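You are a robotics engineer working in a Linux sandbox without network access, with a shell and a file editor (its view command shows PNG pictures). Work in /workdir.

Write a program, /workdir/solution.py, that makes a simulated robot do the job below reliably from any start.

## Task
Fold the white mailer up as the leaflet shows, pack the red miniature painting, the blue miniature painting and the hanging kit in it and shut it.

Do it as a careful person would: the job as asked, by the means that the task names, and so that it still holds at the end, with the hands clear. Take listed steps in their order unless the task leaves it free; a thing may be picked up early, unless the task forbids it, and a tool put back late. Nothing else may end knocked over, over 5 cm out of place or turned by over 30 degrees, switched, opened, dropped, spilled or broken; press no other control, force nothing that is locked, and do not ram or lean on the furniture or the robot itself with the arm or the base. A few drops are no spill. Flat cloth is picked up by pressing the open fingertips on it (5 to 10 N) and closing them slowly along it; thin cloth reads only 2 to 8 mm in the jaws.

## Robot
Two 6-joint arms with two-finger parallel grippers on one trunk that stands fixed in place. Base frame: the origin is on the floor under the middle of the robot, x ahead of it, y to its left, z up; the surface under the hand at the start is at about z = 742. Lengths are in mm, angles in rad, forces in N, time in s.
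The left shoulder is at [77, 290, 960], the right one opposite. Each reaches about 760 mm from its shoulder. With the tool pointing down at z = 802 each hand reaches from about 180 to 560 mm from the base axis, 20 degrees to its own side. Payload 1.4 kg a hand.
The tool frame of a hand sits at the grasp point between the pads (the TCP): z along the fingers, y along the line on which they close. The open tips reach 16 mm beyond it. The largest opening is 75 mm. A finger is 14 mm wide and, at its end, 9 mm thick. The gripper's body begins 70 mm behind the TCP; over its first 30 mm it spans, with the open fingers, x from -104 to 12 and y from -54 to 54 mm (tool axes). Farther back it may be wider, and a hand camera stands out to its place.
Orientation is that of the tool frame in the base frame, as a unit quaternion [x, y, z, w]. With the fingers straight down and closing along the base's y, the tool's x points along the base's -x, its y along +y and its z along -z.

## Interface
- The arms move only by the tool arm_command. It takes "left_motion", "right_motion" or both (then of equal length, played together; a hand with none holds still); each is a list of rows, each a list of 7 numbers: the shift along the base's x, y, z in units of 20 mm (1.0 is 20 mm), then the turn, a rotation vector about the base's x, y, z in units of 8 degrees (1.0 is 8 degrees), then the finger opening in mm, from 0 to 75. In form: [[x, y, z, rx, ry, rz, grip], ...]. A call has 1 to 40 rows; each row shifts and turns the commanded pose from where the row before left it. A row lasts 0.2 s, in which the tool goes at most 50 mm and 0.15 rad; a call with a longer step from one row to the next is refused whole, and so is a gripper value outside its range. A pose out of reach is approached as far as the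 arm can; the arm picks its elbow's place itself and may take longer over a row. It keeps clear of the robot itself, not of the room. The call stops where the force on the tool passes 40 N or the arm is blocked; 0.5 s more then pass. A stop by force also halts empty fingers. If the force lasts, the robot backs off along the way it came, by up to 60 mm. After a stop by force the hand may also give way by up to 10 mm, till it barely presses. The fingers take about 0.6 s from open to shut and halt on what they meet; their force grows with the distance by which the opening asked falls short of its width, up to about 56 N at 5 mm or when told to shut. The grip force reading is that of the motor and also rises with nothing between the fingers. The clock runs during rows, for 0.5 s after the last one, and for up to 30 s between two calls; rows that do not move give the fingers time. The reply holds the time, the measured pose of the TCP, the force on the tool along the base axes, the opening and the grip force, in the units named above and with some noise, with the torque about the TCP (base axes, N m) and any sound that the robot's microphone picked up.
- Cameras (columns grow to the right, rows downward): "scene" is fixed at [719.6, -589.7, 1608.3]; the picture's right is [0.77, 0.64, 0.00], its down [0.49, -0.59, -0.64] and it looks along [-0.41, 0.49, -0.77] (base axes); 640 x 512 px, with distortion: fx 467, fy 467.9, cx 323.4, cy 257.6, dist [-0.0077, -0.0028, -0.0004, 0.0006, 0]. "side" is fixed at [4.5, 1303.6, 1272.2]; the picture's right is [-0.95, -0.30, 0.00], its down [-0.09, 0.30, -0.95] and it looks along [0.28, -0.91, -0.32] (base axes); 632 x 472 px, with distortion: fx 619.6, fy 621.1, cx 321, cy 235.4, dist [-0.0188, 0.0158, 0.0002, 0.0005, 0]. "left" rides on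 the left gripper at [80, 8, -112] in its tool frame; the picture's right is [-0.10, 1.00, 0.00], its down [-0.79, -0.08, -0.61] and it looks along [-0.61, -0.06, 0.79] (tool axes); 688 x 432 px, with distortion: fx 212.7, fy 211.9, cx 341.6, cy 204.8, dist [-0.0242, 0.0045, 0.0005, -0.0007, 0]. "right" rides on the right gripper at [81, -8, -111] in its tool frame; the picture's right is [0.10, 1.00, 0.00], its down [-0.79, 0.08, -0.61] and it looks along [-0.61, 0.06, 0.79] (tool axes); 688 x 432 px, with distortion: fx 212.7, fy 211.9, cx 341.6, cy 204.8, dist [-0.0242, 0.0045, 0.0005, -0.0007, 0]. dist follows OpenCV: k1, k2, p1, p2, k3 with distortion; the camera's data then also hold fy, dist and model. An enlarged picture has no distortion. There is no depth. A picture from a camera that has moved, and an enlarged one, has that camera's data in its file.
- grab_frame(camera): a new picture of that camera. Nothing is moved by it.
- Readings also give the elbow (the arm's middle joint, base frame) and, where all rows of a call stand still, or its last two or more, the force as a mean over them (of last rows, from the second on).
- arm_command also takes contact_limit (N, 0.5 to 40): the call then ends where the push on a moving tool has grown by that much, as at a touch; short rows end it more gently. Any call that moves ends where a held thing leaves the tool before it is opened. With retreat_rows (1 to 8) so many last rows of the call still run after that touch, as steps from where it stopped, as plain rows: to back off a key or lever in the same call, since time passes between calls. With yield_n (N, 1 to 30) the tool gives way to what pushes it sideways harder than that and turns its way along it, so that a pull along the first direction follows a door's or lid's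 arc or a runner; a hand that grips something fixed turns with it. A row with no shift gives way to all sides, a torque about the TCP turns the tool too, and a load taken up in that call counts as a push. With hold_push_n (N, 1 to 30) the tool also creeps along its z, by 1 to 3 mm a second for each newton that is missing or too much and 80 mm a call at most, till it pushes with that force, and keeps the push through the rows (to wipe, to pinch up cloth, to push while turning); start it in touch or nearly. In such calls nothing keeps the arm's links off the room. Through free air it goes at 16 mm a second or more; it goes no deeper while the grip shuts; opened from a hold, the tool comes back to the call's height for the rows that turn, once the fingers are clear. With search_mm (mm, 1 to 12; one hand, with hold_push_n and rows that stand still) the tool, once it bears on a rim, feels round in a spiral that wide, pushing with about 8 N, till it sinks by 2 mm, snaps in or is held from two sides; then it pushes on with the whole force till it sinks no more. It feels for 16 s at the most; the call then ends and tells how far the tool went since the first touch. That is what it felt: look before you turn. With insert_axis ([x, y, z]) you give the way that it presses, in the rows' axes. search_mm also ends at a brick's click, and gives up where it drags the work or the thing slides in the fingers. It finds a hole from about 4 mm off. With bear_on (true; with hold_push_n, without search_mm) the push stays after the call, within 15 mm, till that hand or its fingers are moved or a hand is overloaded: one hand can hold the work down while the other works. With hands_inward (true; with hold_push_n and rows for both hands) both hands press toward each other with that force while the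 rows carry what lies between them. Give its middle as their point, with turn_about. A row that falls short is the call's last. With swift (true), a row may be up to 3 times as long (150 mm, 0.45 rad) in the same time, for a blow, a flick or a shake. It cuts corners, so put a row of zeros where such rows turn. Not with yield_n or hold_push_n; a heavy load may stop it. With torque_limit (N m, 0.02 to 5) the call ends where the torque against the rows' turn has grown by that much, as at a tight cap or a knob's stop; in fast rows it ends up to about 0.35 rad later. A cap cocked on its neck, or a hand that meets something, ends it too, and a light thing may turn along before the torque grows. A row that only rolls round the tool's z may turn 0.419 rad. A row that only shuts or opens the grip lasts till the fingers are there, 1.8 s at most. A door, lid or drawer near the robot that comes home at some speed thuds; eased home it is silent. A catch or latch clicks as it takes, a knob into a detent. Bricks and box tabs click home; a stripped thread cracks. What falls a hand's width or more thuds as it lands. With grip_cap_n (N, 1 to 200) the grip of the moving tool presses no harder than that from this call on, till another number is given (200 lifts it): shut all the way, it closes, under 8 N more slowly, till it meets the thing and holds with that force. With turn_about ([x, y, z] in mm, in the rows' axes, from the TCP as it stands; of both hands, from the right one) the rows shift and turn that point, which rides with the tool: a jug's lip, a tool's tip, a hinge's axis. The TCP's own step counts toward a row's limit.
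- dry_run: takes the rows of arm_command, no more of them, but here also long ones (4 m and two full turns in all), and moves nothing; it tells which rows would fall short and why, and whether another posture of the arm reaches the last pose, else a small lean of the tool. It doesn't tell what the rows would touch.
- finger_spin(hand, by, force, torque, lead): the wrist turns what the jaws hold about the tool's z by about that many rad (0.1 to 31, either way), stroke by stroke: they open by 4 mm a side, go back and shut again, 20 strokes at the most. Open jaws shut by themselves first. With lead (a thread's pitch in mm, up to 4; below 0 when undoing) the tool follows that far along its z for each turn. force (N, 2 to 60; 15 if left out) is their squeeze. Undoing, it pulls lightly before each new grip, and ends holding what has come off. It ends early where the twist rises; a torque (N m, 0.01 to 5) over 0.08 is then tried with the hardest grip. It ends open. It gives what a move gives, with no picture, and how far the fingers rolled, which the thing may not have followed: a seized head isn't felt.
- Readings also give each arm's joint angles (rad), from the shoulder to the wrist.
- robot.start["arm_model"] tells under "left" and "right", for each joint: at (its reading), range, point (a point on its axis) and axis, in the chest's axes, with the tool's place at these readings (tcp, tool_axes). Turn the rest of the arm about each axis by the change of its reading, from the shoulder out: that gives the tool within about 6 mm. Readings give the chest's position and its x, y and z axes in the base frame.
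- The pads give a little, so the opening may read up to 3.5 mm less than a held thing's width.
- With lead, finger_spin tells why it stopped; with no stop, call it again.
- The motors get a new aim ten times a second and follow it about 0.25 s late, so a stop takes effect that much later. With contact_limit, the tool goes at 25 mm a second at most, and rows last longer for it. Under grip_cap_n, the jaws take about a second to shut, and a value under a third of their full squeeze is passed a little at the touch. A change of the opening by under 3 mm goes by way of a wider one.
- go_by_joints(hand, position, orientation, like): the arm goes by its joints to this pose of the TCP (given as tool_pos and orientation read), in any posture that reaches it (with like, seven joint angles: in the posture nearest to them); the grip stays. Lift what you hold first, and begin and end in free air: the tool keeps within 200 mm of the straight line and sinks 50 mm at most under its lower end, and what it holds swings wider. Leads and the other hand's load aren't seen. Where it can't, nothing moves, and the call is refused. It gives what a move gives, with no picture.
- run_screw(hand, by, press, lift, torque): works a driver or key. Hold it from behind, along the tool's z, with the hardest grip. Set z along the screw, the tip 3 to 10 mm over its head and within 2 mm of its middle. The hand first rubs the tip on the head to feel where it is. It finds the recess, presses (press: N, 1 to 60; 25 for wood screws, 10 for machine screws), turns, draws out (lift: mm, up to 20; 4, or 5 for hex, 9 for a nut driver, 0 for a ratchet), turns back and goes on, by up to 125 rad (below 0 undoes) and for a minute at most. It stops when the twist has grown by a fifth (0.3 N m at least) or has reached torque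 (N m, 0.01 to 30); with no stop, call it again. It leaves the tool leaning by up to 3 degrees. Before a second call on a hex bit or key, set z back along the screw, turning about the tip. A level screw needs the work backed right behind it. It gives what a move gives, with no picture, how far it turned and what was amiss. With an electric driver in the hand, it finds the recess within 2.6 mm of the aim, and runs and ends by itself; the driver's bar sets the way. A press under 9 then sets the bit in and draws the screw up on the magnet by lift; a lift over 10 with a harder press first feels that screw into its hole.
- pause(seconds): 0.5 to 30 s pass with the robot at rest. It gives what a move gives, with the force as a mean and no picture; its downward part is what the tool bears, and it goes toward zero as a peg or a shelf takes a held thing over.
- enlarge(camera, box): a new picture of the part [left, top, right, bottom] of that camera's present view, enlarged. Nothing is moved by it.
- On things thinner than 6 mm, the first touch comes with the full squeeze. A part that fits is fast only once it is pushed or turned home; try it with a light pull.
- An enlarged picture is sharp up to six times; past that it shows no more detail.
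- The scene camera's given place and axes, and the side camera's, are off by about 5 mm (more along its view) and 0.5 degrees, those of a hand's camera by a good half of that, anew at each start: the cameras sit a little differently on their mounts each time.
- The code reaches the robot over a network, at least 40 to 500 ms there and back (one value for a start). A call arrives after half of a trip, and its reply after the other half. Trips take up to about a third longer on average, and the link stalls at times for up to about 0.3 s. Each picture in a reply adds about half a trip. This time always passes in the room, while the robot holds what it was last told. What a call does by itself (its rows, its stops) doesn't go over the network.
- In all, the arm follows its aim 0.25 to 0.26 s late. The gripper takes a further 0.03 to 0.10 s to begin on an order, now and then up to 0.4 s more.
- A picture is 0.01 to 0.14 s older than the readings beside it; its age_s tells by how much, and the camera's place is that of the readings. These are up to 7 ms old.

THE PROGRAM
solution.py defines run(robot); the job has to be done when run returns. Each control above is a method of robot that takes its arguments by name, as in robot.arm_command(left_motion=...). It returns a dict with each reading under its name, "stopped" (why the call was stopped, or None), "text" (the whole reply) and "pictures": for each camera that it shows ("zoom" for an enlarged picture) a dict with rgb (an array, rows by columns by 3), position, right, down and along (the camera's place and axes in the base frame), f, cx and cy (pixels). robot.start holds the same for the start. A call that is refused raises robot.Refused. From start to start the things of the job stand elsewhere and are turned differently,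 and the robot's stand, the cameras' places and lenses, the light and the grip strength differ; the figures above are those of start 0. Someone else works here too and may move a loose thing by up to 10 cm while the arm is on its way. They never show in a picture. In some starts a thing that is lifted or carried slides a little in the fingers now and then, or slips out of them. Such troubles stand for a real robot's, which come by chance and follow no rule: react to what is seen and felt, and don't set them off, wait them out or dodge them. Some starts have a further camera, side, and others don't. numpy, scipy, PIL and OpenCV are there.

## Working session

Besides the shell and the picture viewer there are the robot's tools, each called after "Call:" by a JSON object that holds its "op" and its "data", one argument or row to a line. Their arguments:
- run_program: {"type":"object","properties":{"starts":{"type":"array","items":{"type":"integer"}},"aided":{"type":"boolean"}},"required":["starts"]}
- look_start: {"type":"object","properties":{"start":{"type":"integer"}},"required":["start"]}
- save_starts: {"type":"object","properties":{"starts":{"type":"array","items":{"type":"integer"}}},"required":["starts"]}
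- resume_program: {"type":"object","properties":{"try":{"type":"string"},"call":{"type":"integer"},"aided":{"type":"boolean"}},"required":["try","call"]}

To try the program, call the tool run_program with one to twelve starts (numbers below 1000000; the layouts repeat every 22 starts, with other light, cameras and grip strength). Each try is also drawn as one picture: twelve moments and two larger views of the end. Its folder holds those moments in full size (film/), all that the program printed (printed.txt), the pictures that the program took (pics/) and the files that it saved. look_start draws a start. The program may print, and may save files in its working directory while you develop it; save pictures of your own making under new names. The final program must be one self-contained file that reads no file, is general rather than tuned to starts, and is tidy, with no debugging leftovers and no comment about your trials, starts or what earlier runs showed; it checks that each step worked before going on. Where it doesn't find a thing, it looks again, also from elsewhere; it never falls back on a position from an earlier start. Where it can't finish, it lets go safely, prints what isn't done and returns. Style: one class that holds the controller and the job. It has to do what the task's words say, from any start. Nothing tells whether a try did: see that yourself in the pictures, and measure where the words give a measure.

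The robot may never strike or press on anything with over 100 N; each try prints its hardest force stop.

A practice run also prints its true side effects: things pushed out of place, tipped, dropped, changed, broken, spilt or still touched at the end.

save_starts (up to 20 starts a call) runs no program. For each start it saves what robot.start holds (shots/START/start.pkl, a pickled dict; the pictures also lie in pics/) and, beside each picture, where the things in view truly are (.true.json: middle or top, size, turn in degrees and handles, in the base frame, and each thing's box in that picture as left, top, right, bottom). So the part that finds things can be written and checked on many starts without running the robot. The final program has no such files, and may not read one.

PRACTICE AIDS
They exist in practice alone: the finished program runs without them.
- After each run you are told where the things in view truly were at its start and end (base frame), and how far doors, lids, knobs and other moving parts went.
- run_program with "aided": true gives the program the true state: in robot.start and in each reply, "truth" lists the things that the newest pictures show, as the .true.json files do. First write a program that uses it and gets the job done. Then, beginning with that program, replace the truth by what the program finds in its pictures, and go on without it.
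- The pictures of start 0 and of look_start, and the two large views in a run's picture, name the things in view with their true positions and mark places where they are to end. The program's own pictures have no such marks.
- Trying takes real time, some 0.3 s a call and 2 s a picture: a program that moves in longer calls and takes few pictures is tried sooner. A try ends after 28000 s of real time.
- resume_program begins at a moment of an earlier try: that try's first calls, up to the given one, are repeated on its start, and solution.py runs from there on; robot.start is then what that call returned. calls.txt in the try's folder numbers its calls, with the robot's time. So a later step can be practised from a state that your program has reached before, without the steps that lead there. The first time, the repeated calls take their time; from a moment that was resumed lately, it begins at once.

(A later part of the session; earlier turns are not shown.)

```bash
cd /workdir; cat src/c_eye.py src/d_cal.py
```

```text
    # ------------------------------------------------------------ pictures

    def picture(self, camera):
        view = dict(self.call('grab_frame', camera=camera)['pictures'][camera], camera=camera)
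        turn = Rotation.from_matrix(np.array([view['right'], view['down'], view['along']]).T).as_matrix()
        view['pose'] = inv(ROOM) @ pose(turn, view['position'])
        if camera in HANDS:
            view['joints'], view['mount'] = self.read_joints(camera), inv(self.read_pose(camera)) @ view['pose']
            view['pose'] = self.camera_pose(view, self.errors[camera])
        view['colour'] = view['rgb'] * self.tint[camera]
        return view

    def balance(self, view):
        """Takes out a camera's colour cast, going by the brightest thing on the table, which is the card."""
        middle = TABLE[(np.abs(TABLE[..., :2] - (0, 450)) < (300, 150)).all(-1)]
        colours = self.sample(view, self.project(view, middle))
        white = np.median(colours[colours[:, 2] >= np.percentile(colours[:, 2], 85)], 0) + 1
        gains = np.clip(white.mean() * np.array([1.01, 1.01, 0.98]) / white, 0.88, 1.14).astype(np.float32)
        self.tint[view['camera']] *= gains
        return dict(view, colour=view['colour'] * gains)

    def camera_pose(self, view, errors):
        mount = view['mount'] @ pose(rot(np.radians(errors[18:21])), errors[21:24])
        return self.true_pose(view['camera'], view['joints'], errors) @ mount

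    @staticmethod
    def project(view, points, camera=None):
        """Pixels of points; those behind the lens or far out of its field land far off the picture."""
        camera = view['pose'] if camera is None else camera
        local = (np.asarray(points, float) - camera[:3, 3]) @ camera[:3, :3]
        depth = np.maximum(local[..., 2], 1e-3)
        x, y = np.clip(local[..., 0] / depth, -50, 50), np.clip(local[..., 1] / depth, -50, 50)
        k1, k2, p1, p2, k3 = view.get('dist', (0, 0, 0, 0, 0))
        r2 = np.minimum(x * x + y * y, 5)
        gain = 1 + r2 * (k1 + r2 * (k2 + r2 * k3))
        x, y = x * gain + 2 * p1 * x * y + p2 * (r2 + 2 * x * x), y * gain + p1 * (r2 + 2 * y * y) + 2 * p2 * x * y
        return np.stack([view['f'] * x + view['cx'], view.get('fy', view['f']) * y + view['cy']], -1)

    @staticmethod
    def sample(view, pixels):
        """Colours at pixels; black off the picture."""
        where = [pixels[..., 1], pixels[..., 0]]
        return np.stack([map_coordinates(view['colour'][..., band], where, order=1) for band in range(3)], -1)

    @staticmethod
    def warmth(colour):
        return (colour[..., 0] - colour[..., 2]) / (colour.sum(-1) + 10)

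    def is_wood(self, colour):
        return (self.warmth(colour) > 0.095) & (colour[..., 0] > 45)

    def is_card(self, colour):
        return (np.abs(self.warmth(colour)) < 0.085) & (colour[..., 2] > 85)

    # ------------------------------------------------------------ the mailer's shape

    @staticmethod
    def panel_poses(bend):
        """For each panel, the motion that takes it from the flat blank's middle plane to its place."""
        poses = {}
        for name, (parent, point, axis, _) in PANELS.items():
            turn, point = rot(np.radians(bend[name]) * np.r_[axis, 0.]), np.r_[point, 0.]
            above = poses[parent] if parent else pose(np.eye(3), (0, 0, CARD / 2))
            poses[name] = above @ pose(turn, point - turn @ point)
        return poses

    def placed(self, box, bend):
        return box @ np.array(list(self.panel_poses(bend).values()))

    @staticmethod
    def rim(name, spacing):
        """Points along a panel's outline, and the outline's direction at each."""
        outline = np.array(PANELS[name][3], float)
        points, directions = [], []
        for start, end in zip(outline, np.roll(outline, -1, 0)):
            length = norm(end - start)
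            count = max(1, int(length / spacing)) if length > 5 else 0
            points += [np.r_[start + (end - start) * (index + .5) / count, 0] for index in range(count)]
            directions += [np.r_[end - start, 0] / length] * count
        return np.array(points), np.array(directions)

    def survey(self):
        """The flat blank as a map of panel numbers, and its rims' points: their panels, places and directions."""
        chart = np.full((700, 700), -1, np.int32)
        for number, (*_, outline) in enumerate(PANELS.values()):
            cv2.fillPoly(chart, [np.round(np.array(outline) + 350).astype(np.int32)], number)
        rims = [self.rim(name, 5) for name in PANELS]
        numbers = np.repeat(np.arange(len(rims)), [len(points) for points, _ in rims])
        return chart, numbers, *map(np.concatenate, zip(*rims))

    def depths(self, poses, eye, points):
        """For each panel and point, how far along the line of sight the panel lies (1: at the point)."""
        start = np.einsum('pji,pj->pi', poses[:, :3, :3], eye - poses[:, :3, 3])[:, None]
        rays = (points - eye) @ poses[:, :3, :3]
        depth = -start[..., 2] / (rays[..., 2] + 1e-9)
        x, y = (np.clip(start[..., axis] + depth * rays[..., axis] + 350.5, 0, 699).astype(int) for axis in (0, 1))
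        return np.where((self.chart[y, x] == np.arange(len(poses))[:, None]) & (depth > 0), depth, np.inf)

    def contour(self, view, poses, camera=None):
        """The edges and creases that a view must show; `clear` are the edges of broad faces with no card behind them."""
        camera = view['pose'] if camera is None else camera
        eye, turns, numbers = camera[:3, 3], poses[self.rim_panel, :3, :3], self.rim_panel
        points = np.einsum('nij,nj->ni', turns, self.rim_point) + poses[numbers, :3, 3]
        along, normal = np.einsum('nij,nj->ni', turns, self.rim_direction), turns[:, :, 2]
        distance, height = norm(points - eye, axis=1), ((eye - points) * normal).sum(1)
        across = np.cross(points - eye, along) * np.sign(height)[:, None]
        across /= norm(across, axis=1)[:, None] + 1e-9
        side = np.sign((across * normal).sum(1))[:, None] * CARD / 2
        shown = self.depths(poses, eye, points).min(0) > 1 - 5 / distance
        points = points + side * normal
        behind = self.depths(poses, eye, points + across * (3.5 * distance / view['f'])[:, None])
        gap, facing = (behind.min(0) - 1) * distance, np.abs((poses[behind.argmin(0), :3, 2] * normal).sum(1))
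        pixels = self.project(view, points, camera)
        tangent = self.project(view, points + along, camera) - pixels
        outward = np.c_[-tangent[:, 1], tangent[:, 0]] * (np.sign(height) / (norm(tangent, axis=1) + 1e-9))[:, None]
        shown &= ((pixels > 6) & (pixels < np.array(view['rgb'].shape[1::-1]) - 7)).all(1)
        shown &= (gap > np.where(facing < 0.8, 1, 25)) | (facing > 0.95) & (gap < 8)
        clear = np.isinf(gap) & (np.abs(height) > 0.15 * distance)
        return Contour(*(part[shown] for part in (numbers, self.rim_point + side * (0, 0, 1), pixels, outward, clear)))

    def edges(self, view, pixels, outward, reach):
        """Seeks the step from card to table along each direction; tells where it was found and how far off."""
        offsets = np.arange(-reach - 4, reach + 4.01, 0.5)
        colour = self.sample(view, pixels[:, None] + offsets[None, :, None] * outward[:, None])
        step = colour[:, 6:-10, 2] - colour[:, 10:-6, 2]
        fitting = (self.warmth(colour[:, 2:-14]) < 0.08) & self.is_wood(colour[:, 16:])
        score = np.where(fitting, step / (1 + (offsets[8:-8] / reach) ** 2), 0)
        rows, best = np.arange(len(pixels)), score.argmax(1)
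        found = (score[rows, best] > 14) & (best > 0) & (best < score.shape[1] - 1)
        best = np.clip(best, 1, score.shape[1] - 2)
        before, peak, after = (step[rows, best + index] for index in (-1, 0, 1))
        fine = np.clip((before - after) / (2 * (before - 2 * peak + after) - 1e-6), -1, 1)
        return found, offsets[8:-8][best] + fine / 2

    def table_map(self, views):
        """The table cell by cell: 1 where the views show card, -1 where they show wood."""
        colours = [self.sample(view, self.project(view, TABLE)) for view in views]
        return np.clip(sum(self.is_card(colour).astype(float) - self.is_wood(colour) for colour in colours), -1, 1)

    @staticmethod
    def stencil(outlines, frame, shape):
        cells = np.zeros(shape, np.uint8)
        for outline in outlines:
            cv2.fillPoly(cells, [np.round((outline @ frame[:2, :2].T + frame[:2, 3]) / CELL).astype(np.int32)], 1)
        return cells

    def search(self, table, outlines, headings, open_side=()):
        """Where a map shows card of a shape with wood round it, but for an open side, and how well (0 to 1)."""
        matches = []
        for heading in headings:
            shape, unknown = (self.stencil(part, flat(70 * CELL, 70 * CELL, heading), (141, 141))
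                              for part in (outlines, open_side))
            border = (cv2.dilate(shape, np.ones((13, 13))) - shape) * (1 - unknown)
            score = fftconvolve(table, (shape / shape.sum() - border / border.sum())[::-1, ::-1], 'same') / 2
            matches.append((score.max(), *TABLE.reshape(-1, 3)[score.argmax(), :2], heading))
        score, *place = max(matches)
        return flat(*place), score

    def search_blank(self, views):
        return self.search(self.table_map(views), [outline for *_, outline in PANELS.values()], range(-180, 180, 4))

    def search_brink(self, views):
        wood = (self.table_map(views)[:, np.abs(TABLE[0, :, 0]) < 400] < 0).mean(1)
        rise = np.convolve(wood, (1, 1, 1, -1, -1, -1), 'same') * (TABLE[:, 0, 1] < 350)
        return TABLE[rise.argmax(), 0, 1] - CELL / 2

    def search_leaflet(self, views):
        """The middle of the leaflet's lower edge, with y pointing behind it; None if it is not seen."""
        corner, half = flat(*-TABLE[0, 0, :2]), LEAFLET[0] / 2
        blank = self.stencil([outline for *_, outline in PANELS.values()], corner @ self.box, TABLE.shape[:2])
        table = self.table_map(views) * (1 - cv2.dilate(blank, np.ones((3, 3)))) * (TABLE[..., 1] < 830)
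        leaflet, match = self.search(table, [mirrored([(half, 0), (half, 25)])], range(-60, 61, 2),
                                     [mirrored([(half + 50, 15), (half + 50, 80)])])
        if match < 0.45:
            return None
        view = min(views, key=lambda view: norm((view['pose'] - leaflet)[:3, 3]))
        corners = [(-half, 36, 74), (-half, 0, 3), (half, 0, 3), (half, 36, 74)]
        points = np.concatenate([np.linspace(start, end, 30)[2:-2] for start, end in zip(corners, corners[1:])])
        directions = np.repeat(np.diff(corners, axis=0), 26, 0) / 100
        for reach in (20, 8, 3):
            pixels = self.project(view, carry(leaflet, points))
            tangent = self.project(view, carry(leaflet, points + directions)) - pixels
            outward = np.c_[-tangent[:, 1], tangent[:, 0]] / norm(tangent, axis=1)[:, None]
            found, offsets = self.edges(view, pixels, outward, reach)

            def misses(change):
                moved = self.project(view, carry(leaflet @ flat(*change), points)) - pixels
                return np.r_[((moved * outward).sum(1) - offsets)[found], change / 20]

            leaflet = leaflet @ flat(*refine(misses, np.zeros(3), 5, reach / 5)[0])
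        return leaflet

    def locate_camera(self, view):
        """The camera's pose in the frame of the flat blank, with a weight matrix; None if no fit is good."""
        guess = inv(self.box) @ view['pose']
        for turn in np.radians(5) * np.r_[np.zeros((1, 3)), np.eye(3), -np.eye(3)]:
            fit = self.fit_camera(view, guess @ pose(rot(turn), 0))
            if fit and norm(unrot(inv(guess) @ fit[0])) < np.radians(12) and norm((fit[0] - guess)[:3, 3]) < 50:
                return fit
        return None

    def fit_camera(self, view, camera):
        for reach in (28, 16, 8, 4, 3):
            panels, points, pixels, outward, clear = self.contour(view, self.placed(np.eye(4), self.bend), camera)
            found, offsets = self.edges(view, pixels, outward, reach)
            found &= clear & ~np.isin(panels, [list(PANELS).index(name) for name in LID_PANELS])
            if found.sum() < 50:
                return None
            points, outward = points[found] + (0, 0, CARD / 2), outward[found]
            seen = pixels[found] + offsets[found, None] * outward

            def misses(change):
                moved = camera @ pose(rot(change[:3] / 200), change[3:])
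                return ((self.project(view, points, moved) - seen) * outward).sum(1)

            change, left, weight = refine(misses, np.zeros(6), 5, reach / 6)
            camera = camera @ pose(rot(change[:3] / 200), change[3:])
        if np.median(np.abs(left)) > 0.4:
            return None
        spread = inv(weight) + np.diag([.3, .3, .3, .4, .4, .4]) ** 2
        return camera, inv(np.linalg.cholesky(spread))

    def fit_errors(self, sightings):
        """Fits the errors of both arms and the blank's pose to the camera poses that the blank revealed."""
        expected = np.repeat([1.5, .6, .7, 4, .3, 2.5], [6, 6, 3, 3, 3, 3])

        def misses(guess):
            errors, box = dict(zip(HANDS, guess[3:].reshape(2, 24))), flat(*guess[:3])
            parts = [errors[hand] / expected for hand in HANDS]
            for view, camera, weight in sightings:
                gap = inv(box @ camera) @ self.camera_pose(view, errors[view['camera']])
                parts.append(weight @ np.r_[200 * unrot(gap), gap[:3, 3]])
            return np.concatenate(parts)

        guess = refine(misses, np.r_[unflat(self.box), self.errors['left'], self.errors['right']], 1, 1e3)[0]
        guess, left, _ = refine(misses, guess, 3, 3)
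        self.box, self.errors = flat(*guess[:3]), dict(zip(HANDS, guess[3:].reshape(2, 24)))
        return norm(left[48:].reshape(-1, 6), axis=1)

    def prepare(self, view):
        """Adds to a view where it shows wood and the robot, and how its brightness slopes."""
        colour = cv2.GaussianBlur(view['colour'], (0, 0), 0.7)
        robot = ((colour.max(-1) < 85) & (self.warmth(colour) < 0.07)).astype(np.uint8)
        view['free'] = cv2.dilate(cv2.morphologyEx(robot, cv2.MORPH_OPEN, np.ones((5, 5))), np.ones((7, 7))) == 0
        view['wood'] = cv2.morphologyEx(self.is_wood(colour).astype(np.uint8), cv2.MORPH_OPEN, np.ones((3, 3)))
        view['slope'] = np.stack(np.gradient(np.log(colour[..., 2] + 20))[::-1], -1)
        return view

    def evidence(self, views, box, bend):
        """How well the views bear a shape out: edges count for it, and their lack or wood in its place against it."""
        poses, total = self.placed(box, bend), 0
        for view in views:
            _, _, pixels, outward, _ = self.contour(view, poses)
            x, y = np.round(pixels + np.array([-3, -1, 0, 1])[:, None, None] * outward).astype(int).transpose(2, 0, 1)
            slope = view['slope'][y[1:], x[1:]]
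            step = np.abs((slope * outward).sum(-1)) - np.abs(slope[..., 0] * outward[:, 1] - slope[..., 1] * outward[:, 0])
            votes = np.clip((step * [[.7], [1], [.7]]).max(0) / 0.02 - 0.6, -0.6, None)
            votes = np.minimum(votes, 1 + votes / 10) - 1.5 * view['wood'][y[0], x[0]]
            crowding = np.maximum(0, 1 - cdist(pixels, pixels) / 7).sum(1)
            total += (votes / crowding * view['free'][y[2], x[2]]).sum()
        return total

    def fit_box(self, views, box, bend, names, reaches):
        """Fits the mailer's pose and the named creases to its outline against the table; tells the share found."""
        for reach in reaches:
            sights, count = [], 0
            for view in views:
                panels, points, pixels, outward, clear = self.contour(view, self.placed(box, bend))
                found, offsets = self.edges(view, pixels, outward, reach)
                found &= clear
                sights.append((view, panels[found], np.c_[points, np.ones(len(points))][found],
                               (pixels + offsets[:, None] * outward)[found], outward[found]))
                count += clear.sum()

            def changed(change):
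                return box @ flat(*change[:3]), {**bend, **{name: bend[name] + more for name, more in zip(names, change[3:])}}

            def misses(change):
                poses = self.placed(*changed(change))
                return np.concatenate([((self.project(view, np.einsum('nij,nj->ni', poses[panels, :3], points)) - seen)
                                        * outward).sum(1) for view, panels, points, seen, outward in sights]
                                      + [change * np.r_[[.1] * 3, [.4] * len(names)]])

            change, left, _ = refine(misses, np.zeros(3 + len(names)), 3, max(0.7, reach / 5))
            box, bend = changed(change)
        return box, bend, (np.abs(left) < 1).sum() / max(count, 100)

    def scan(self, views, box, bend, name, span):
        """The angle of one crease that the views bear out best, within a span of its present one."""
        low, high = next(limits for kind, limits in PLAY.items() if name.endswith(kind))
        for step, width in ((2 if name in ('back', 'lid') else 4, span), (1, 3)):
            angles = [angle for angle in bend[name] + np.arange(-width, width + 1, step) if low <= angle <= high]
            bend = max(({**bend, name: angle} for angle in angles or [np.clip(bend[name], low, high)]),
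                       key=lambda trial: self.evidence(views, box, trial) - abs(trial[name] - bend[name]) / 100)
        return bend

    def fit_mailer(self, views, box, bend, names):
        """The mailer's pose and shape, starting from a guess at both; the named creases may be far off."""
        walls = ['back'] if bend['back'] > 20 else ['front'] if bend['front'] > 20 else []
        box, bend, _ = self.fit_box(views, box, bend, walls, (24, 12, 6, 3))
        for span in (240, 12):
            for name in names:
                bend = self.scan(views, box, bend, name, span)
            box, bend, share = self.fit_box(views, box, bend, walls, (4, 2))
        return Fit(self.evidence(views, box, bend), share, box, bend)

    # ------------------------------------------------------------ finding the goods

    def spot(self, view, name, base=0.0):
        """One of the goods as a view shows it, lying at a height: its pose and the fit's miss; None if unseen."""
        hue, saturation, value = np.moveaxis(cv2.cvtColor(view['colour'], cv2.COLOR_RGB2HSV), -1, 0)
        size, (middle, spread, vivid) = GOODS[name]
        mask = (np.abs(wrap(hue - middle)) < spread) & (saturation > vivid) & (value > 35)
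        mask = cv2.morphologyEx(mask.astype(np.uint8), cv2.MORPH_CLOSE, np.ones((3, 3)))
        mask = cv2.morphologyEx(mask, cv2.MORPH_OPEN, np.ones((3, 3)))
        corners = np.array(list(itertools.product((-.5, .5), (-.5, .5), (0, 1)))) * size + (0, 0, base)
        directions, fits = polar(1, np.arange(0, 360, 10)), []
        for patch in sorted(cv2.findContours(mask, cv2.RETR_EXTERNAL, cv2.CHAIN_APPROX_SIMPLE)[0], key=cv2.contourArea)[-4:]:
            pixels = patch[:, 0].astype(float)
            ray = np.r_[((pixels.min(0) + pixels.max(0)) / 2 - (view['cx'], view['cy'])) / view['f'], 1]
            depth = (base + 8 - view['pose'][2, 3]) / (view['pose'][2, :3] @ ray)
            x, y, _ = carry(view['pose'], ray * depth)
            if depth < 0 or abs(x) > 640 or not 150 < y < 720 or cv2.contourArea(patch) * (depth / view['f']) ** 2 < 700:
                continue
            extent = (pixels @ directions).max(0) + 0.5

            def misses(guess):
                return (self.project(view, carry(flat(*guess), corners)) @ directions).max(0) - extent

            for heading in (0, 45, 90, 135):
                place, left, _ = refine(misses, (x, y, heading), 8, 1.5)
                fits.append((np.abs(left).mean() * depth / view['f'], *place))
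        if not fits or min(fits)[0] > 12:
            return None
        return flat(*min(fits)[1:]), min(fits)[0]
    # ------------------------------------------------------------ getting ready

    def rest_pose(self, hand):
        return self.aim(hand, *REST)

    def rest(self, hands=HANDS):
        self.travel({hand: (self.rest_pose(hand), 75) for hand in hands})

    def look(self, expected, hands=HANDS):
        """Finds the mailer's pose, and the creases that may have changed, each given with a guess at its angle."""
        guess, views = {**self.bend, **expected}, []
        for stand in (REST, ((240, 410, 250), 12, 5, 15), ((300, 330, 240), 25, 15, -20)):
            self.travel({hand: (self.aim(hand, *stand), 75) for hand in hands})
            views += [self.prepare(self.picture(hand)) for hand in hands]
            fits = [self.fit_mailer(views, self.box, guess, expected)]
            if fits[0].share < 0.35:
                for bend in (guess, self.bend):
                    boxes = [self.fit_box(views, self.box @ flat(*change), bend, [], (40, 20, 10, 5))[0]
                             for change in itertools.product((-65, 0, 65), (-65, 0, 65), (-15, 15))]
                    box = max(boxes, key=lambda box: self.evidence(views, box, bend))
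                    fits.append(self.fit_mailer(views, box, bend, expected))
            best = max(fits, key=lambda fit: fit.evidence)
            self.note('seen', best, expected)
            if best.share > 0.25 and best.evidence > 70 or best.share > 0.15 and best.evidence > 230:
                self.box, self.bend = best.box, best.bend
                return
        raise Failure('the mailer is not to be seen')

    def recheck(self, *names, hands=HANDS):
        self.look({name: self.bend[name] for name in names}, hands)

    def lies_at(self, place, distance, turn):
        x, y, heading = unflat(inv(flat(*place)) @ self.box)
        return np.hypot(x, y) < distance and abs(heading) < turn

    def find_blank(self):
        """Finds the flat mailer roughly."""
        for stand in (REST, ((200, 400, 280), 10, 10, 45), ((330, 330, 260), 25, 15, -20)):
            self.travel({hand: (self.aim(hand, *stand), 75) for hand in HANDS})
            self.box, match = self.search_blank([self.balance(self.picture(camera)) for camera in self.tint])
            if match > 0.4:
                return
        raise Failure('the flat mailer is not to be seen')

    def view_blank(self, stands):
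        """Learns the errors of arms and cameras by viewing the flat mailer; gives the views that show it well."""
        self.errors = {hand: np.zeros(24) for hand in HANDS}
        self.find_blank()
        sightings, misses = [], []
        for count, stand in enumerate(stands):
            self.move({hand: self.aim(hand, *stand) for hand in HANDS})
            for hand in HANDS:
                wanted = self.motor_joints(hand, self.aim(hand, *stand))[0]
                self.droop[hand] += np.clip(wanted - self.read_joints(hand), -.015, .015) / (count + 1)
            fits = [(view, self.locate_camera(view)) for view in [self.picture(hand) for hand in HANDS]]
            sightings += [(view, *fit) for view, fit in fits if fit]
            if sightings:
                misses = self.fit_errors(sightings)
        self.note('calibrated', len(sightings), misses, unflat(self.box))
        return [dict(view, pose=self.box @ camera, miss=miss) for (view, camera, _), miss in zip(sightings, misses)]

    def calibrate(self):
        """Views the flat mailer from many sides, and tells whether arms and cameras then agree."""
        views = self.view_blank([REST, ((170, 400, 150), 0, 0, 90), ((100, 410, 110), 35, 10, 90),
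                                 ((130, 460, 120), 10, 30, 45), ((240, 380, 110), -25, 15, 20),
                                 ((130, 340, 100), 10, 0, -30), ((90, 330, 90), 45, 0, 0),
                                 ((150, 280, 120), 5, -28, 85), ((130, 330, 150), 0, -12, 30)])
        self.brink = self.search_brink(views) if views else None
        self.note('brink', self.brink)
        return all(sum(view['camera'] == hand and view['miss'] < 5 for view in views) >= 6 for hand in HANDS)

    def caught(self, leaflet, margin):
        """The points of the flat mailer's rims that lie within the leaflet's stand, in the stand's frame."""
        points = carry(inv(leaflet) @ self.box, self.rim_point)[:, :2]
        return points[(np.abs(points - (0, LEAFLET[1] / 2)) < np.array(LEAFLET) / 2 + margin).all(1)]

    def rock_leaflet(self, leaflet, points):
        """Rocks the leaflet's stand back a little, while the other hand holds down the blank that is caught in it."""
        clamp = carry(leaflet, (*points[points[:, 1] < points[:, 1].min() + 15].mean(0), 0))
        hand, along = HANDS[int(leaflet[0, 3] > 0)], np.clip(carry(inv(leaflet), clamp)[0], -170, 170)
        spot = carry(inv(self.box), clamp)[:2]
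        goal = self.standing(OTHER[hand], spot * 110 / norm(spot), 35, 20, 45)
        hold = 0.85 * self.pinning(OTHER[hand], goal)[1].push[2]

        def rocked(angle, push=0, off=0):
            x, y, z = carry(leaflet, spin('x', -angle) @ (along, 107 - LEAFLET[1] - off, 220) + (0, LEAFLET[1], 0))
            return Stop(self.aim(hand, (SIGN[hand] * x, y, z), 5, 78, 90), 0, (0, push, 0))

        self.travel({hand: rocked(0, 0, 35)})
        self.travel({OTHER[hand]: (up(50) @ goal, 0)})
        self.move({OTHER[hand]: [up(-6) @ goal, Stop(goal, None, (0, 0, hold))]}, step=12)
        for angle, push in ((0, 1), (1, 2.5), (2, 3.5), (3.5, 4), (5, 4.5), (6, 4.5)):
            self.move({hand: rocked(angle, push), OTHER[hand]: Stop(goal, None, (0, -push / 2, hold))}, step=6)
            self.note(f'rocked {angle}')
        self.move({hand: [rocked(3), rocked(0, 0, 35)], OTHER[hand]: [goal, up(60) @ goal]}, step=15)
        self.travel({OTHER[hand]: (self.rest_pose(OTHER[hand]), 75)})

    def free_blank(self):
        """Makes sure that no part of the flat mailer is caught in the leaflet's stand."""
        for attempt in range(5):
            views = self.view_blank([((190, 400, 220), 0, 20, 0)])
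            leaflet = self.search_leaflet(views) if views else None
            points = [] if leaflet is None else self.caught(leaflet, 2)
            self.note('leaflet', leaflet is not None and (unflat(leaflet), carry(inv(self.box) @ leaflet, (210, 0, 0))), len(points))
            if not len(points):
                return
            if attempt < 4:
                self.rock_leaflet(leaflet, points)
        raise Failure("the mailer is stuck in the leaflet's stand")

    def note(self, *words):
        pass

    mark = sync = note
```

```bash
cd /workdir; sed -n 1,260p src/e_fold.py
```

```text
    # ------------------------------------------------------------ folding

    @staticmethod
    def sided(hand, x, y, heading=0.0):
        """A frame on the table, written for the right hand and mirrored for the left."""
        return flat(SIGN[hand] * x, y, SIGN[hand] * heading)

    def press(self, hand, goal, frame, push, opening=None, across=0.0):
        """Comes down on a pose from just above it, then builds up a downward push without sliding."""
        self.move({hand: (up(12) @ goal, opening)}, frame, settle=2)
        self.move({hand: [up(-6) @ goal] * 3}, frame, step=7)
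        return self.move({hand: Stop(goal, None, (0, 0, -push), across)}, frame, step=8)

    def standing(self, hand, point, lean, pitch, roll):
        """The pose at which shut fingertips stand on a point of the mailer's upper face."""
        x, y, _ = carry(self.box, (*point, 0))
        goal = self.aim(hand, (SIGN[hand] * x, y, CARD), lean, pitch, roll)
        return up(np.abs(goal[2, :2]) @ (6, PAD)) @ goal

    def pinning(self, hand, goal):
        """A place above a standing pose, and the stop that presses there as hard as the soft wrist allows."""
        joints = self.motor_joints(hand, goal)[0]
        sag = norm((self.order_pose(hand, joints + self.wind_up(hand, joints, (0, 0, -15), 0, 0)) - goal)[:3, 3]) / 15
        return up(50) @ goal @ up(-35), Stop(goal, None, (0, 0, -min(24, 105 / sag)))

    def card(self, bend, names=PANELS):
        """Panels at the given angles as a hull."""
        poses, parts = self.panel_poses({**self.bend, **bend}), {}
        for name in names:
            rim = self.rim(name, 8)[0]
            rings = [rim.mean(0) + share * (rim[::skip] - rim.mean(0)) for share, skip in ((1, 1), (.7, 2), (.35, 4))]
            parts[name] = carry(self.box @ poses[name], np.concatenate(rings)), CARD / 2
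        return parts

    @staticmethod
    def on_side(outer, rolled, along, off):
        """(x, z) of a point on the right side's inner wall, `off` from its outer face."""
        whole = outer + rolled
        return (np.array([93.5, CARD / 2]) + polar(73, outer) + polar(6.5, outer + rolled / 2)
                + polar(along, whole) + polar(off, whole - 90))

    def finger(self, hand, place, push, lean, pitch, roll):
        """A stop with the inner edge of the shut fingertips at (x, z), pushing with a force in that plane."""
        across = -PAD * np.sign(np.cos(np.radians(roll)))
        return Stop(self.aim(hand, (place[0], 0, place[1]), lean, pitch, roll, across), 0,
                    (SIGN[hand] * push[0], 0, push[1]), across)

    def behind(self, hand, angle, normal, axial, *stance):
        """A stop with the fingers behind the edge of a wall whose crease is the frame's y axis."""
        place = polar(WALL, angle) + polar(CARD / 2, angle - 90) + (0, CARD / 2) - polar(18, max(90, angle))
        return self.finger(hand, place, polar(normal, angle + 90) - polar(axial, angle), *stance)

    def on_front(self, hand, lean, pitch, roll, radius=42, tilt=0, push=(0, 0)):
        """A stop with the front wall between the jaws and the floor tilted up about its back crease."""
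        x, z = polar(113, tilt) + polar(radius, 90 - lean)
        goal = flat(0, 56.5, -90 * SIGN[hand]) @ self.aim(hand, (x, 0, z), lean, pitch, roll)
        return Stop(goal, None, (0, -push[0], push[1]))

    def behind_back(self, angle, lean, normal, axial):
        """A stop with the left fingertips behind the back wall, just below the lid's crease."""
        stop = self.finger('left', polar(62, angle) + polar(CARD / 2, angle - 90) + (0, CARD / 2),
                           polar(normal, angle + 90) - polar(axial, angle), lean, 10, 0)
        frame = flat(0, 56.5, -90)
        return stop._replace(pose=frame @ stop.pose, push=frame[:3, :3] @ stop.push)

    def lifting(self, hand, side, *stance):
        """The moves that flick the front wall up by friction on its edge, and those that then bend it over."""
        def at(x, z, lean=-3, push=(0, 0)):
            return self.finger(hand, (x, z), push, lean, *stance)

        def placed(along, stops):
            frame = self.box @ flat(side * along, -56.5, -90 * SIGN[hand])
            return [stop._replace(pose=frame @ stop.pose, push=frame[:3, :3] @ stop.push) for stop in stops]

        flick = placed(-26, [at(81, 60), at(81, 8), at(81, -4), at(73, -1, -3, (-8.5, -4)), at(73, -1, -3, (-6.5, -4)),
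                             at(73, 10, -3, (-6.5, 0))]
                       + [at(*polar(WALL, angle), lean, polar(normal, angle + 90) - polar(6, angle))
                          for angle, normal, lean in ((25, 1.7, 0), (52, 2.7, 5))] + [at(66, 38, 5), at(85, 25, 8)])
        stroke = placed(60, [at(85, 60, 8), at(85, 25, 8), at(82, 8, 8)] + [self.behind(hand, *stop, *stance) for stop in (
            (22, 0, 3, 8), (45, 2.4, 3, 10), (70, 3.4, 1, 12), (95, 5, 1, 15), (108, 6, 2, 15), (85, 2, 0, 15),
            (50, 0, 0, 12))] + [at(60, 110, 8)])
        return flick, stroke

    def plan_front(self, tried):
        """Ways to lift the front wall, best first: the stances, the lifting hand, its moves, and the other's."""
        swept = [self.card({'front': angle}, ('front', 'left front ear', 'right front ear')) for angle in (60, 90, 120)]
        lifts, plans = [], []
        for lift in itertools.product(HANDS, (1, -1), (-8, -20, 5, 20), (0, 180)):
            flick, stroke = self.lifting(*lift)
            keys = [flick[1], flick[7], stroke[2], stroke[7]]
            room = min(30, *(self.margin(lift[0], stop.pose) for stop in keys)) - abs(lift[2] + 5) / 5
            landing = carry(flick[2].pose, (0, -SIGN[lift[0]] * flick[2].across, TIP))
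            if not -12 < landing[1] - self.brink < 10:  # else the finger would catch on the table's edge
                lifts.append((room, lift, flick, stroke))
        for room, lift, flick, stroke in sorted(lifts, key=lambda lift: -lift[0])[:8]:
            hand, side = lift[:2]
            lifters = [self.hull(hand, self.wound(hand, stop), 0) for stop in (flick[4], flick[7], stroke[7])]
            for stance in itertools.product((55, 40, 20), (0, 25, -20), (0, 45)):
                goal = self.standing(OTHER[hand], (-42 * side, 22), *stance)
                above, pin = self.pinning(OTHER[hand], goal)
                holders = [self.hull(OTHER[hand], place, 0) for place in (goal, self.wound(OTHER[hand], pin))]
                if all(lifters) and all(holders):
                    gaps = [(self.gap(holder, lifter) - 45) / 2 for lifter in lifters for holder in holders]
                    gaps += [2 * self.gap(holders[0], card) for card in swept] + [self.trunk_gap(holders[1]) - 10]
                    gaps += [self.margin(OTHER[hand], place) for place in (goal, above)]
                    worth = min(room, *gaps) - pin.push[2] - 6 * tried.count(lift) - 10 * tried.count(stance)
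                    plans.append((worth, [lift, stance], hand, flick, stroke, above, pin))
        return sorted(plans, key=lambda plan: -plan[0])

    def lift_front(self, hand, flick, stroke, above, pin):
        holder = OTHER[hand]
        self.travel({holder: (above, 0)})
        if self.press(holder, pin.pose, np.eye(4), -pin.push[2]):
            if self.bend['front'] < 15:
                self.travel({hand: flick[0]})
                self.move({hand: flick[1]}, settle=1)
                for first, last, step in ((2, 3, 5), (3, 5, 12), (5, 8, 6), (8, 10, 15)):
                    self.move({hand: flick[first:last]}, step=step)
                self.note('flicked')
            else:
                self.travel({hand: stroke[0]})
            self.move({hand: stroke[1:3]}, step=20)
            self.move({hand: stroke[3:8]}, step=12)
            self.note('stroked')
            self.move({hand: stroke[8:]}, step=20)
        self.move({holder: [pin.pose, up(12) @ pin.pose, above]})

    def shove(self):
        """Slides the flat mailer toward a handier place, with the fingertips of both hands standing on it."""
        start = unflat(self.box)
        way = np.array([60, max(415, self.brink + 165)]) - start[:2]
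        way *= np.clip(norm(way), 30, 70) / norm(way)
        goals = {hand: self.aim(hand, (SIGN[hand] * start[0] + 80, start[1], CARD + 4), 30, 10, 45) for hand in HANDS}
        self.travel({hand: (up(30) @ goal, 0) for hand, goal in goals.items()})
        self.move(goals, step=10)
        self.move({hand: [Stop(goal, None, (0, 0, -6)), Stop(flat(*way) @ goal, None, (*(way * 2.5 / norm(way)), -6)),
                          flat(*way) @ goal, up(40) @ flat(*way) @ goal] for hand, goal in goals.items()}, step=10)
        self.box = flat(*way) @ self.box
        self.note('shoved')

    def raise_front(self):
        """Lifts the front wall off the table and creases it, so that the mailer can be held by it."""
        tried = []
        for attempt in range(9):
            plans = self.plan_front(tried) if attempt % 3 < 2 or self.bend['front'] > 15 else []
            for worth, stances, hand, flick, stroke, above, pin in plans[:40]:
                if self.can_do((OTHER[hand], self.way(OTHER[hand], above) + [pin.pose, pin]),
                               (hand, self.way(hand, flick[0]) + flick[1:] + stroke)):
                    tried += stances
                    self.note('plan', worth, stances, pin.push)
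                    self.lift_front(hand, flick, stroke, above, pin)
                    self.look({'front': 55})
                    break
            else:
                self.shove()
                self.recheck('front')
            if self.bend['front'] > 35:
                return
        raise Failure('the front wall could not be lifted')

    def route(self, goal):
        """Poses of the mailer on its way to a goal: it first slides there, then turns."""
        start = unflat(self.box)
        count, turn = int(norm(goal[:2] - start[:2]) / 40) + 1, wrap(goal[2] - start[2])
        slide = np.linspace(start, (*goal[:2], start[2]), count + 1)
        return [flat(*place) for place in np.r_[slide, np.linspace(slide[-1], slide[-1] + (0, 0, turn),
                                                                   int(abs(turn) / 6) + 2)[1:]]]

    def has_card(self, hand):
        return 1 < self.reading[f'{hand}_width'] < 6

    def pinch_front(self, hand, pitch, roll):
        lean = np.clip(88 - self.bend['front'], 0, 30)
        self.travel({hand: (self.on_front(hand, lean, pitch, roll, 115).pose, 55)}, self.box)
        self.move({hand: self.on_front(hand, lean, pitch, roll)}, self.box, settle=1)
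        self.jaws(hand, 0)

    def pull(self, hand, pitch, roll, route, lean):
        """Takes the mailer along a route by its front wall, lifted a little."""
        grip = self.on_front(hand, lean, pitch, roll).pose
        self.move({hand: [up(8) @ place @ grip for place in route + route[-1:]] + [route[-1] @ grip]}, step=25, turn=.1)
        self.box = route[-1]

    def release_front(self, hand, pitch, roll, lean):
        self.jaws(hand, 45)
        self.move({hand: self.on_front(hand, lean, pitch, roll, 115)}, self.box)

    def drag(self, goal, last, hands, keep):
        """Brings the mailer to a goal in as many grips as it takes. With `keep`, the last grip stays."""
        for _ in range(8):
            if not keep and self.lies_at(goal, 20, 8):
                return
            route, lean = self.route(np.array(goal, float)), np.clip(88 - self.bend['front'], 0, 20)

            def length(stance):
                return len(list(itertools.takewhile(lambda place: min(
                    self.margin(stance[0], place @ self.on_front(stance[0], lean, *stance[1:], radius).pose, 45)
                    for radius in (42, 115)) > 8, route)))

            stances = [last] + list(itertools.product(hands, (0, 15, -15, 30), (180, 0)))
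            stance = last if length(last) == len(route) else max(stances, key=length)
            hand, count = stance[0], length(stance)
            self.note('drag', stance, count, len(route))
            if not count:
                break
            self.travel({OTHER[hand]: self.aim(OTHER[hand], (420, 300, 230), 0, 0, 20)})
            self.pinch_front(*stance)
            if self.has_card(hand):
                self.pull(*stance, route[:count], lean)
                self.bend['front'] = 90 - lean
            if keep and stance == last and count == len(route) and self.has_card(hand):
                self.look({}, [OTHER[hand]])
                arrived, self.box = self.lies_at(goal, 14, 7), route[-1]
                if arrived:
                    return
            self.release_front(*stance, lean)
            self.recheck('front')
        raise Failure('the mailer could not be turned')

    def fold_back(self):
        """The right hand holds the front wall throughout; the lid points to the left."""
        crease = self.box @ flat(0, 56.5, -90)

        def tilted(tilt, lean, normal=0):
            return self.on_front('right', lean, 30, 0, 42, tilt, polar(normal, tilt + 90))

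        def left(x, z, lean, pitch=0):
            return self.aim('left', (x, 0, z), lean, pitch, 0, PAD)

        if self.bend['back'] < 25:
            self.travel({'left': (left(60, 80, 48), 0)}, crease)
            self.press('left', left(32, 4, 52), crease, 15)
            self.move({'right': [tilted(30, 0, 1.5), tilted(60, -5, 2.5), tilted(85, -12, 4), tilted(100, -16, 4.5)]},
                      self.box, step=15, turn=.08)
            self.note('rolled')
            self.move({'right': [tilted(80, -8, 2), tilted(50, 0)]}, self.box, step=20, turn=.1)
            self.move({'left': [left(32, 8, 52), left(130, 45, 52), left(270, 60, 58, 10), left(280, 20, 58, 10)]},
                      crease, step=40)
            self.move({'right': [tilted(25, 0), tilted(0, 0)]}, self.box, step=20, turn=.1)
        else:
            self.travel({'left': (left(280, 40, 58, 10), 0)}, crease)
        self.move({'right': tilted(0, -5, -4)}, self.box, step=20, turn=.1)
        self.note('down')
        self.move({'left': left(110, 20, 60, 10)}, crease, step=40)
        for *stop, lean, against in ((45, 60, 0, 0, -5, 0), (70, 58, 2, 1.5, -5, 1), (92, 50, 5, 3, -3, 3),
                                     (115, 40, 6, 3, 20, 2), (140, 30, 7, 2, 48, 0), (168, 25, 10, 0, 55, 0)):
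            self.move({'left': self.behind_back(*stop),
                       'right': self.on_front('right', lean, 30, 0, push=(-against, -5))}, self.box, step=15, turn=.08)
        self.note('over')
        self.call('pause', seconds=30)
        self.move({'left': [self.behind_back(*stop) for stop in ((140, 30, 3, 0), (110, 42, 1, 0), (80, 50, 0, 0))]
                   + [flat(0, 56.5, -90) @ left(45, 20, 50, 10)]}, self.box)
        self.note('back set')

    def fold_front(self):
        """The left fingertips stand on the table behind the back wall, so that the mailer cannot slide."""
        self.press('left', self.aim('left', (16, 0, 0), 50, 10, 0, PAD), self.box @ flat(0, 56.5, -90), 12)
        self.move({'right': [self.on_front('right', lean, 30, 0, push=(0, -push))
                             for lean, push in ((20, 3), (-22, 6), (10, 2))]}, self.box, step=15, turn=.1)
```

```bash
cd /workdir; sed -n 260,520p src/e_fold.py
```

```text
                             for lean, push in ((20, 3), (-22, 6), (10, 2))]}, self.box, step=15, turn=.1)
        self.release_front('right', 30, 0, 10)
        self.note('free')
        crease = self.box @ flat(25, -56.5, -90)
        self.move({'right': [(self.aim('right', (75, 0, z), 5, 15), 0) for z in (95, 40)]}, crease)
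        for stop in ((60, 0, 0, 5), (78, 2.5, 2, 3), (97, 5, 3.5, 5), (120, 6, 3, 12), (145, 7, 2, 18), (168, 8.5, 1, 20)):
            self.move({'right': self.behind('right', *stop, 15, 0)}, crease, step=12, turn=.08)
        self.note('over')
        self.call('pause', seconds=30)
        self.move({'right': [self.behind('right', *stop, 15, 0) for stop in ((140, 3, 0, 18), (110, 1, 0, 12), (80, 0, 0, 5))]
                   + [self.aim('right', (30, 0, 120), 5, 15)]}, crease)
        self.note('front set')
        self.move({'left': [self.box @ flat(0, 56.5, -90) @ self.aim('left', (x, 0, z), 50, 10, 0, PAD)
                            for x, z in ((16, 0), (30, 15), (120, 80))]})

    def stand_walls(self):
        """Stands the back and the front wall up."""
        ears = {f'{hand} {wall} ear': -22 for hand in HANDS for wall in ('front', 'back')}
        for _ in range(3):
            self.drag(SIDEWAYS, ('right', 30, 0), HANDS[::-1], True)
            self.fold_back()
            self.fold_front()
            self.look({'back': 85, 'front': 92, **ears})
            if self.bend['back'] > 68 and self.bend['front'] > 72:
                self.mark('walls')
                self.drag(STRAIGHT, ('right', 0, 180), ['right'], False)
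                self.recheck(*ears)
                return
        raise Failure('the front and back walls do not stay up')

    def touch(self, hand, point, normal, push, lean, pitch=0.0, roll=0.0, opening=0.0, finger=0):
        """A stop with fingertips on a face with this normal, pushing into it; written for the right hand.

        It is both fingertips, shut, or one of them (finger 1: the outer or far one, -1: the other).
        """
        axes, across = self.aim('right', (0, 0, 0), lean, pitch, roll)[:3, :2], finger * (opening + PAD) / 2
        middle = point + axes @ (np.clip(3 * normal @ axes, -1, 1) * (6, PAD / 2 if finger else PAD))
        return Stop(self.aim(hand, middle, lean, pitch, roll, across), opening, -push * normal * (SIGN[hand], 1, 1), across)

    def on_panel(self, hand, name, bend, x, y, off, push, *stance, face=-1):
        """A stop on a panel's outer face (-1) or its inner one, at a point of the blank; written for the right hand."""
        bend = {**self.bend, **{key.replace(hand, 'right'): self.bend[key] for key in PANELS if hand in key}, **bend}
        motion = self.panel_poses(bend)[name]
        return self.touch(hand, carry(motion, (x, y, face * (CARD / 2 + off))), face * motion[:3, 2], push, *stance)

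    def on_wall(self, hand, angle):
        """The pose for holding the front wall, leaning at this angle, near the hand's own end of it."""
        return self.box @ pose(spin('x', 90 - angle), (0, -56.5, CARD / 2)) @ self.aim(hand, (50, 0, 50), 42, 0, 90)

    def grab_front(self, hand, place):
        """Takes hold of the front wall, stands it upright, slides the mailer to its place and presses it down there."""
        for _ in range(3):
            goal = self.on_wall(hand, self.bend['front'])
            self.travel({hand: (up(60) @ goal, 60)})
            self.move({hand: goal}, settle=2)
            self.jaws(hand, 0)
            if self.has_card(hand):
                stops = [goal, self.on_wall(hand, 87)]
                self.bend['front'] = 87
                if self.lies_at(place, 7, 3):
                    self.move({hand: [Stop(stop, None, (0, 0, -8)) for stop in stops]}, step=8)
                    return
                self.box = flat(*place)
                self.move({hand: [up(2) @ stop for stop in stops[1:] + [self.on_wall(hand, 87)] * 2]}, step=15)
                self.bear_down(hand)
                self.look({}, [OTHER[hand]])
                if self.has_card(hand):
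                    return
            self.let_go(hand)
            self.recheck('front')
        raise Failure('the front wall could not be gripped')

    def bear_down(self, hand):
        self.move({hand: Stop(self.on_wall(hand, 87), None, (0, 0, -8))}, step=10)

    def let_go(self, hand):
        goal = self.on_wall(hand, 87)
        self.move({hand: [goal, (goal, 50), (goal, 50), (goal, 50), up(70) @ goal]})

    def fold_back_ear(self, hand):
        """Swings the ear round. The hand leans well out till its finger plates are ahead of the lid's wing."""
        angles, *course = np.transpose([(-15, 14, 54, 0, 3), (10, 15, 55, 6, 0), (35, 17, 53, 18, -9),
                                        (60, 19, 50, 29, -14), (85, 24, 52, 38, -15), (110, 31, 52, 46, -12),
                                        (128, 35, 48, 49, -4), (145, 30, 30, 47, 3), (162, 20, 14, 45, 2)])

        def at(angle, off=0, force=1):
            height, *stance = (np.interp(angle, angles, values) for values in course)
            stop = self.on_panel(hand, 'right back ear', {'right back ear': angle}, 131, 56.5 + height, off,
                                 force * (0.8 + angle / 75), *stance)
            return stop._replace(push=stop.push + (0, 0, force * np.interp(angle, (0, 30, 90, 140), (0, 1, 1, 0))))

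        start = self.bend[f'{hand} back ear']
        first = at(start, 13, 0).pose
        self.travel({hand: (up(25) @ first @ up(-80), 0)}, self.box)
        self.move({hand: first}, self.box, settle=1)
        self.move({hand: [at(start)] + [at(angle) for angle in angles[1:] if angle > start]}, self.box, step=12, turn=.1)
        self.note('back ear over')
        self.call('pause', seconds=3)
        self.move({hand: [at(145, 0, .5), at(128, 0, 0), at(110, 2, 0), at(85, 8, 0), at(85, 14, 0).pose @ up(-90)]},
                  self.box, step=15)
        self.note('back ear set')

    def fold_front_ear(self, hand):
        """Swings the ear round with the far finger of the open jaws, then squeezes it against its wall.

        While the ear points toward the robot, the finger meets its tip, which sticks, and follows the tip's arc.
        """
        def at(angle, force, off=0, lift=0):
            if angle > 5:
                place = (*((90, -56.5) + polar(40, angle) + polar(CARD / 2 + off, angle - 90)), 35 + lift)
            else:
                place = (*((77 + angle / 5, -61 - off) + polar(52, angle)), 30 + lift)
            push, across = polar(force, angle + 90), 37.5 + PAD * (1 + np.cos(np.radians(angle))) / 2
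            goal = self.aim(hand, place, 45, 0, 90, across, -6 * np.sin(np.radians(angle)))
            return Stop(goal, 75, (SIGN[hand] * push[0], push[1], 0), across)

        start = self.bend[f'{hand} front ear']
        stops = ((-45, 1), (-28, 1), (-12, 1.2), (4, 1.2), (35, 1.4), (70, 2.2), (100, 2.6), (130, 3))
        self.travel({hand: at(start, 0, 18, 80)}, self.box)
        self.move({hand: at(start, 0, 18)}, self.box, settle=1)
        self.move({hand: [at(start, 0)] + [at(*stop) for stop in stops if stop[0] > start + 4]}, self.box, step=12)
        self.move({hand: [(self.aim(hand, (x, -55, 35), 45, 0, 90), opening)
                          for x, opening in ((58, 60), (55, 40), (55, 20))]}, self.box, step=8)
        self.jaws(hand, 0, 15)
        self.note('front ear over')
        self.move({hand: [(self.aim(hand, (55, -55, z), 45, 0, 90), 75) for z in (35, 35, 35, 35, 110)]
                   + [self.aim(hand, (200, -30, 120), 45, 0, 45)]}, self.box, grip_cap_n=200)
        self.note('front ear set')

    def tuck_ears(self, hand):
        """Folds in both ears at one end, while the other hand holds the front wall."""
        folds = {f'{hand} back ear': self.fold_back_ear, f'{hand} front ear': self.fold_front_ear}
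        for _ in range(7):
            left = [ear for ear in folds if self.bend[ear] < 74]
            if not left:
                return
            folds[left[0]](hand)
            self.look({**{name: self.bend[name] for name in ('back', *folds)}, left[0]: 95}, [hand])
        raise Failure(f'the {left[0]} does not stay in')

    def nudge_back(self, hand):
        """Stands the back wall nearly upright by pushing on the lid's wing."""
        start = self.bend['back']
        face = np.sign(start - 85)

        def at(angle, off=0, push=0, x=122):
            return self.on_panel(hand, 'right wing', {'back': angle}, x, 196, off, push, 50, 8, 0, face=face)

        self.travel({hand: at(start, 25, 0, 185)}, self.box)
        self.move({hand: [at(start, 25), at(start), at(85, 0, .5)]}, self.box, step=12)
        self.move({hand: [at(85 + 9 * face)]}, self.box, step=5)
        self.move({hand: [at(85 + 9 * face, 5), at(85 + 9 * face, 5, 0, 190)]}, self.box, step=20)
        self.note('nudged')

    def roll_side(self, hand):
        """Scoops the side strip up while the other hand tips the mailer, and rolls it over the ears."""
        def on(outer, rolled, along, lean, opening=0, force=0, drag=0, off=0):
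            across, whole = -opening / 2 - np.interp(rolled, (70, 110), (PAD, 0)), outer + rolled
            x, z = self.on_side(outer, rolled, along, CARD / 2 + off)
            push = polar(force, whole + 90) + polar(drag, whole)
            return Stop(self.aim(hand, (x, -8, z), lean, 22, 0, across), opening, (SIGN[hand] * push[0], 0, push[1]), across)

        outer, rolled = self.bend[f'{hand} outer'], self.bend[f'{hand} top'] + self.bend[f'{hand} inner']
        if outer < 25:
            edge, grip = self.box @ self.sided(hand, -93.5, 0), self.on_wall(OTHER[hand], 87)
            self.travel({hand: on(18, 0, 110, 50)}, self.box)
            self.move({OTHER[hand]: [grip, up(1) @ edge @ pose(spin('y', -10 * SIGN[hand]), (0, 0, 0)) @ inv(edge) @ grip]},
                      turn=.06)
            self.move({hand: [on(7, 0, 95, 55), on(9, 0, 42, 55)]}, self.box, step=20)
            self.move({OTHER[hand]: [grip, Stop(grip, None, (0, 0, -8))]}, turn=.06, step=10)
            self.note('down')
            stops = [(22, 0, 40, 52, 0, 1.8), (38, 0, 36, 45, 0, 1, -.5), (58, 0, 30, 35, 20, 1.4, -1),
                     (76, 0, 26, 28, 45, 1.8, -1), (88, 0, 24, 22, 55, 2)]
            rolled = 0
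        else:
            rolled = min(rolled, 100)
            lean = np.interp(outer + rolled, (40, 90, 170), (45, 22, 5))
            self.travel({hand: on(outer, rolled, 26, lean, 55, off=35)}, self.box)
            stops = [(outer, rolled, 26, lean, 55), (88, rolled, 24, np.interp(rolled, (0, 80), (22, 5)), 55, 3)]
        self.move({hand: [on(*stop) for stop in stops]}, self.box, step=12, turn=.08)
        self.note('up')
        for stop in ((15, 24, 22, 55, 7, -3), (32, 23, 20, 55, 12, -3), (55, 24, 13, 55, 9, 0), (80, 24, 5, 55, 8, 2),
                     (100, 24, 2, 55, 8, 3), (118, 28, 0, 55, 9, 3), (137, 33, 0, 52, 8, 3), (157, 36, 0, 38, 5, 2)):
            if stop[0] >= rolled:
                self.move({hand: on(90, *stop)}, self.box, step=10, turn=.08)
                if stop[0] == 100:
                    self.call('pause', seconds=25)
                self.note(f'side {stop[0]}')

    def lock_side(self, hand):
        """Squeezes the rolled wall until its tabs are over their slots, then strokes them down till they click."""
        def at(z):
            return self.aim(hand, (92, -12, z), -6, 23)

        clicks = self.clicks
        self.move({hand: (at(38), 38)}, self.box, step=6)
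        for force in (12, 15, 10, 17):
            self.move({hand: [(at(20), 34)]}, self.box, step=6)
            width = self.jaws(hand, 0, force)
            self.note('squeezed')
            if width < 3:
                break
            if self.clicks == clicks:
                self.move({hand: [Stop(at(16), None, (0, 0, -min(25, 2 * force)))] * 3}, self.box, step=5)
                self.note('stroked')
                self.move({hand: [at(15), (at(15), 24), at(15), at(15)]}, self.box, step=8)
            if self.clicks > clicks:
                break
        self.move({hand: [(at(17), 40), at(17), at(17), at(100)]}, self.box, grip_cap_n=200)

    def seat_side(self, hand):
        """Presses on the ridge of the rolled wall, so that its tabs go all the way home."""
        goal = self.aim(hand, (87, -12, 78), 0, 23)
        self.move({hand: [(up(20) @ goal, 0)] * 4 + [goal]}, self.box, step=10)
        self.move({hand: [Stop(goal, None, (0, 0, -27))] * 5}, self.box, step=10)
        self.note('seating')
        self.move({hand: [goal, up(25) @ goal]}, self.box, step=15)
        self.note('seated')

    def double_wall(self, hand):
        """Rolls the side strip into a double wall and locks it, while the other hand holds the front wall."""
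        rolled = {f'{hand} {name}': 90 for name in ('outer', 'top', 'inner')}
        for _ in range(4):
            for _ in range(3):
                if not 82 < self.bend['back'] < 89.5:
                    self.nudge_back(hand)
                    self.look({'back': 85}, [hand])
            clicks = self.clicks
            self.mark(f'{hand} ears')
            self.roll_side(hand)
            self.lock_side(hand)
            self.seat_side(hand)
            self.look(rolled, [hand])
            if self.clicks > clicks and self.bend[f'{hand} outer'] > 80:
                self.bend.update({**rolled, f'{hand} front ear': 90, f'{hand} back ear': 90})
                return
            self.bear_down(OTHER[hand])
        raise Failure(f'the {hand} wall does not lock')

    def fold_ends(self):
        """Tucks in the four ears, then makes both side walls."""
        for hand, steps in (('right', [self.tuck_ears]), ('left', [self.tuck_ears, self.double_wall]),
                            ('right', [self.tuck_ears, self.double_wall])):
            self.grab_front(OTHER[hand], STRAIGHT)
            for step in steps:
                step(hand)
            self.let_go(OTHER[hand])
            self.recheck('back', *[f'{side} {wall} ear' for side in HANDS for wall in ('front', 'back')
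                                   if self.bend[f'{side} outer'] < 25])
            self.mark(f'{hand} end {len(steps)}')
```

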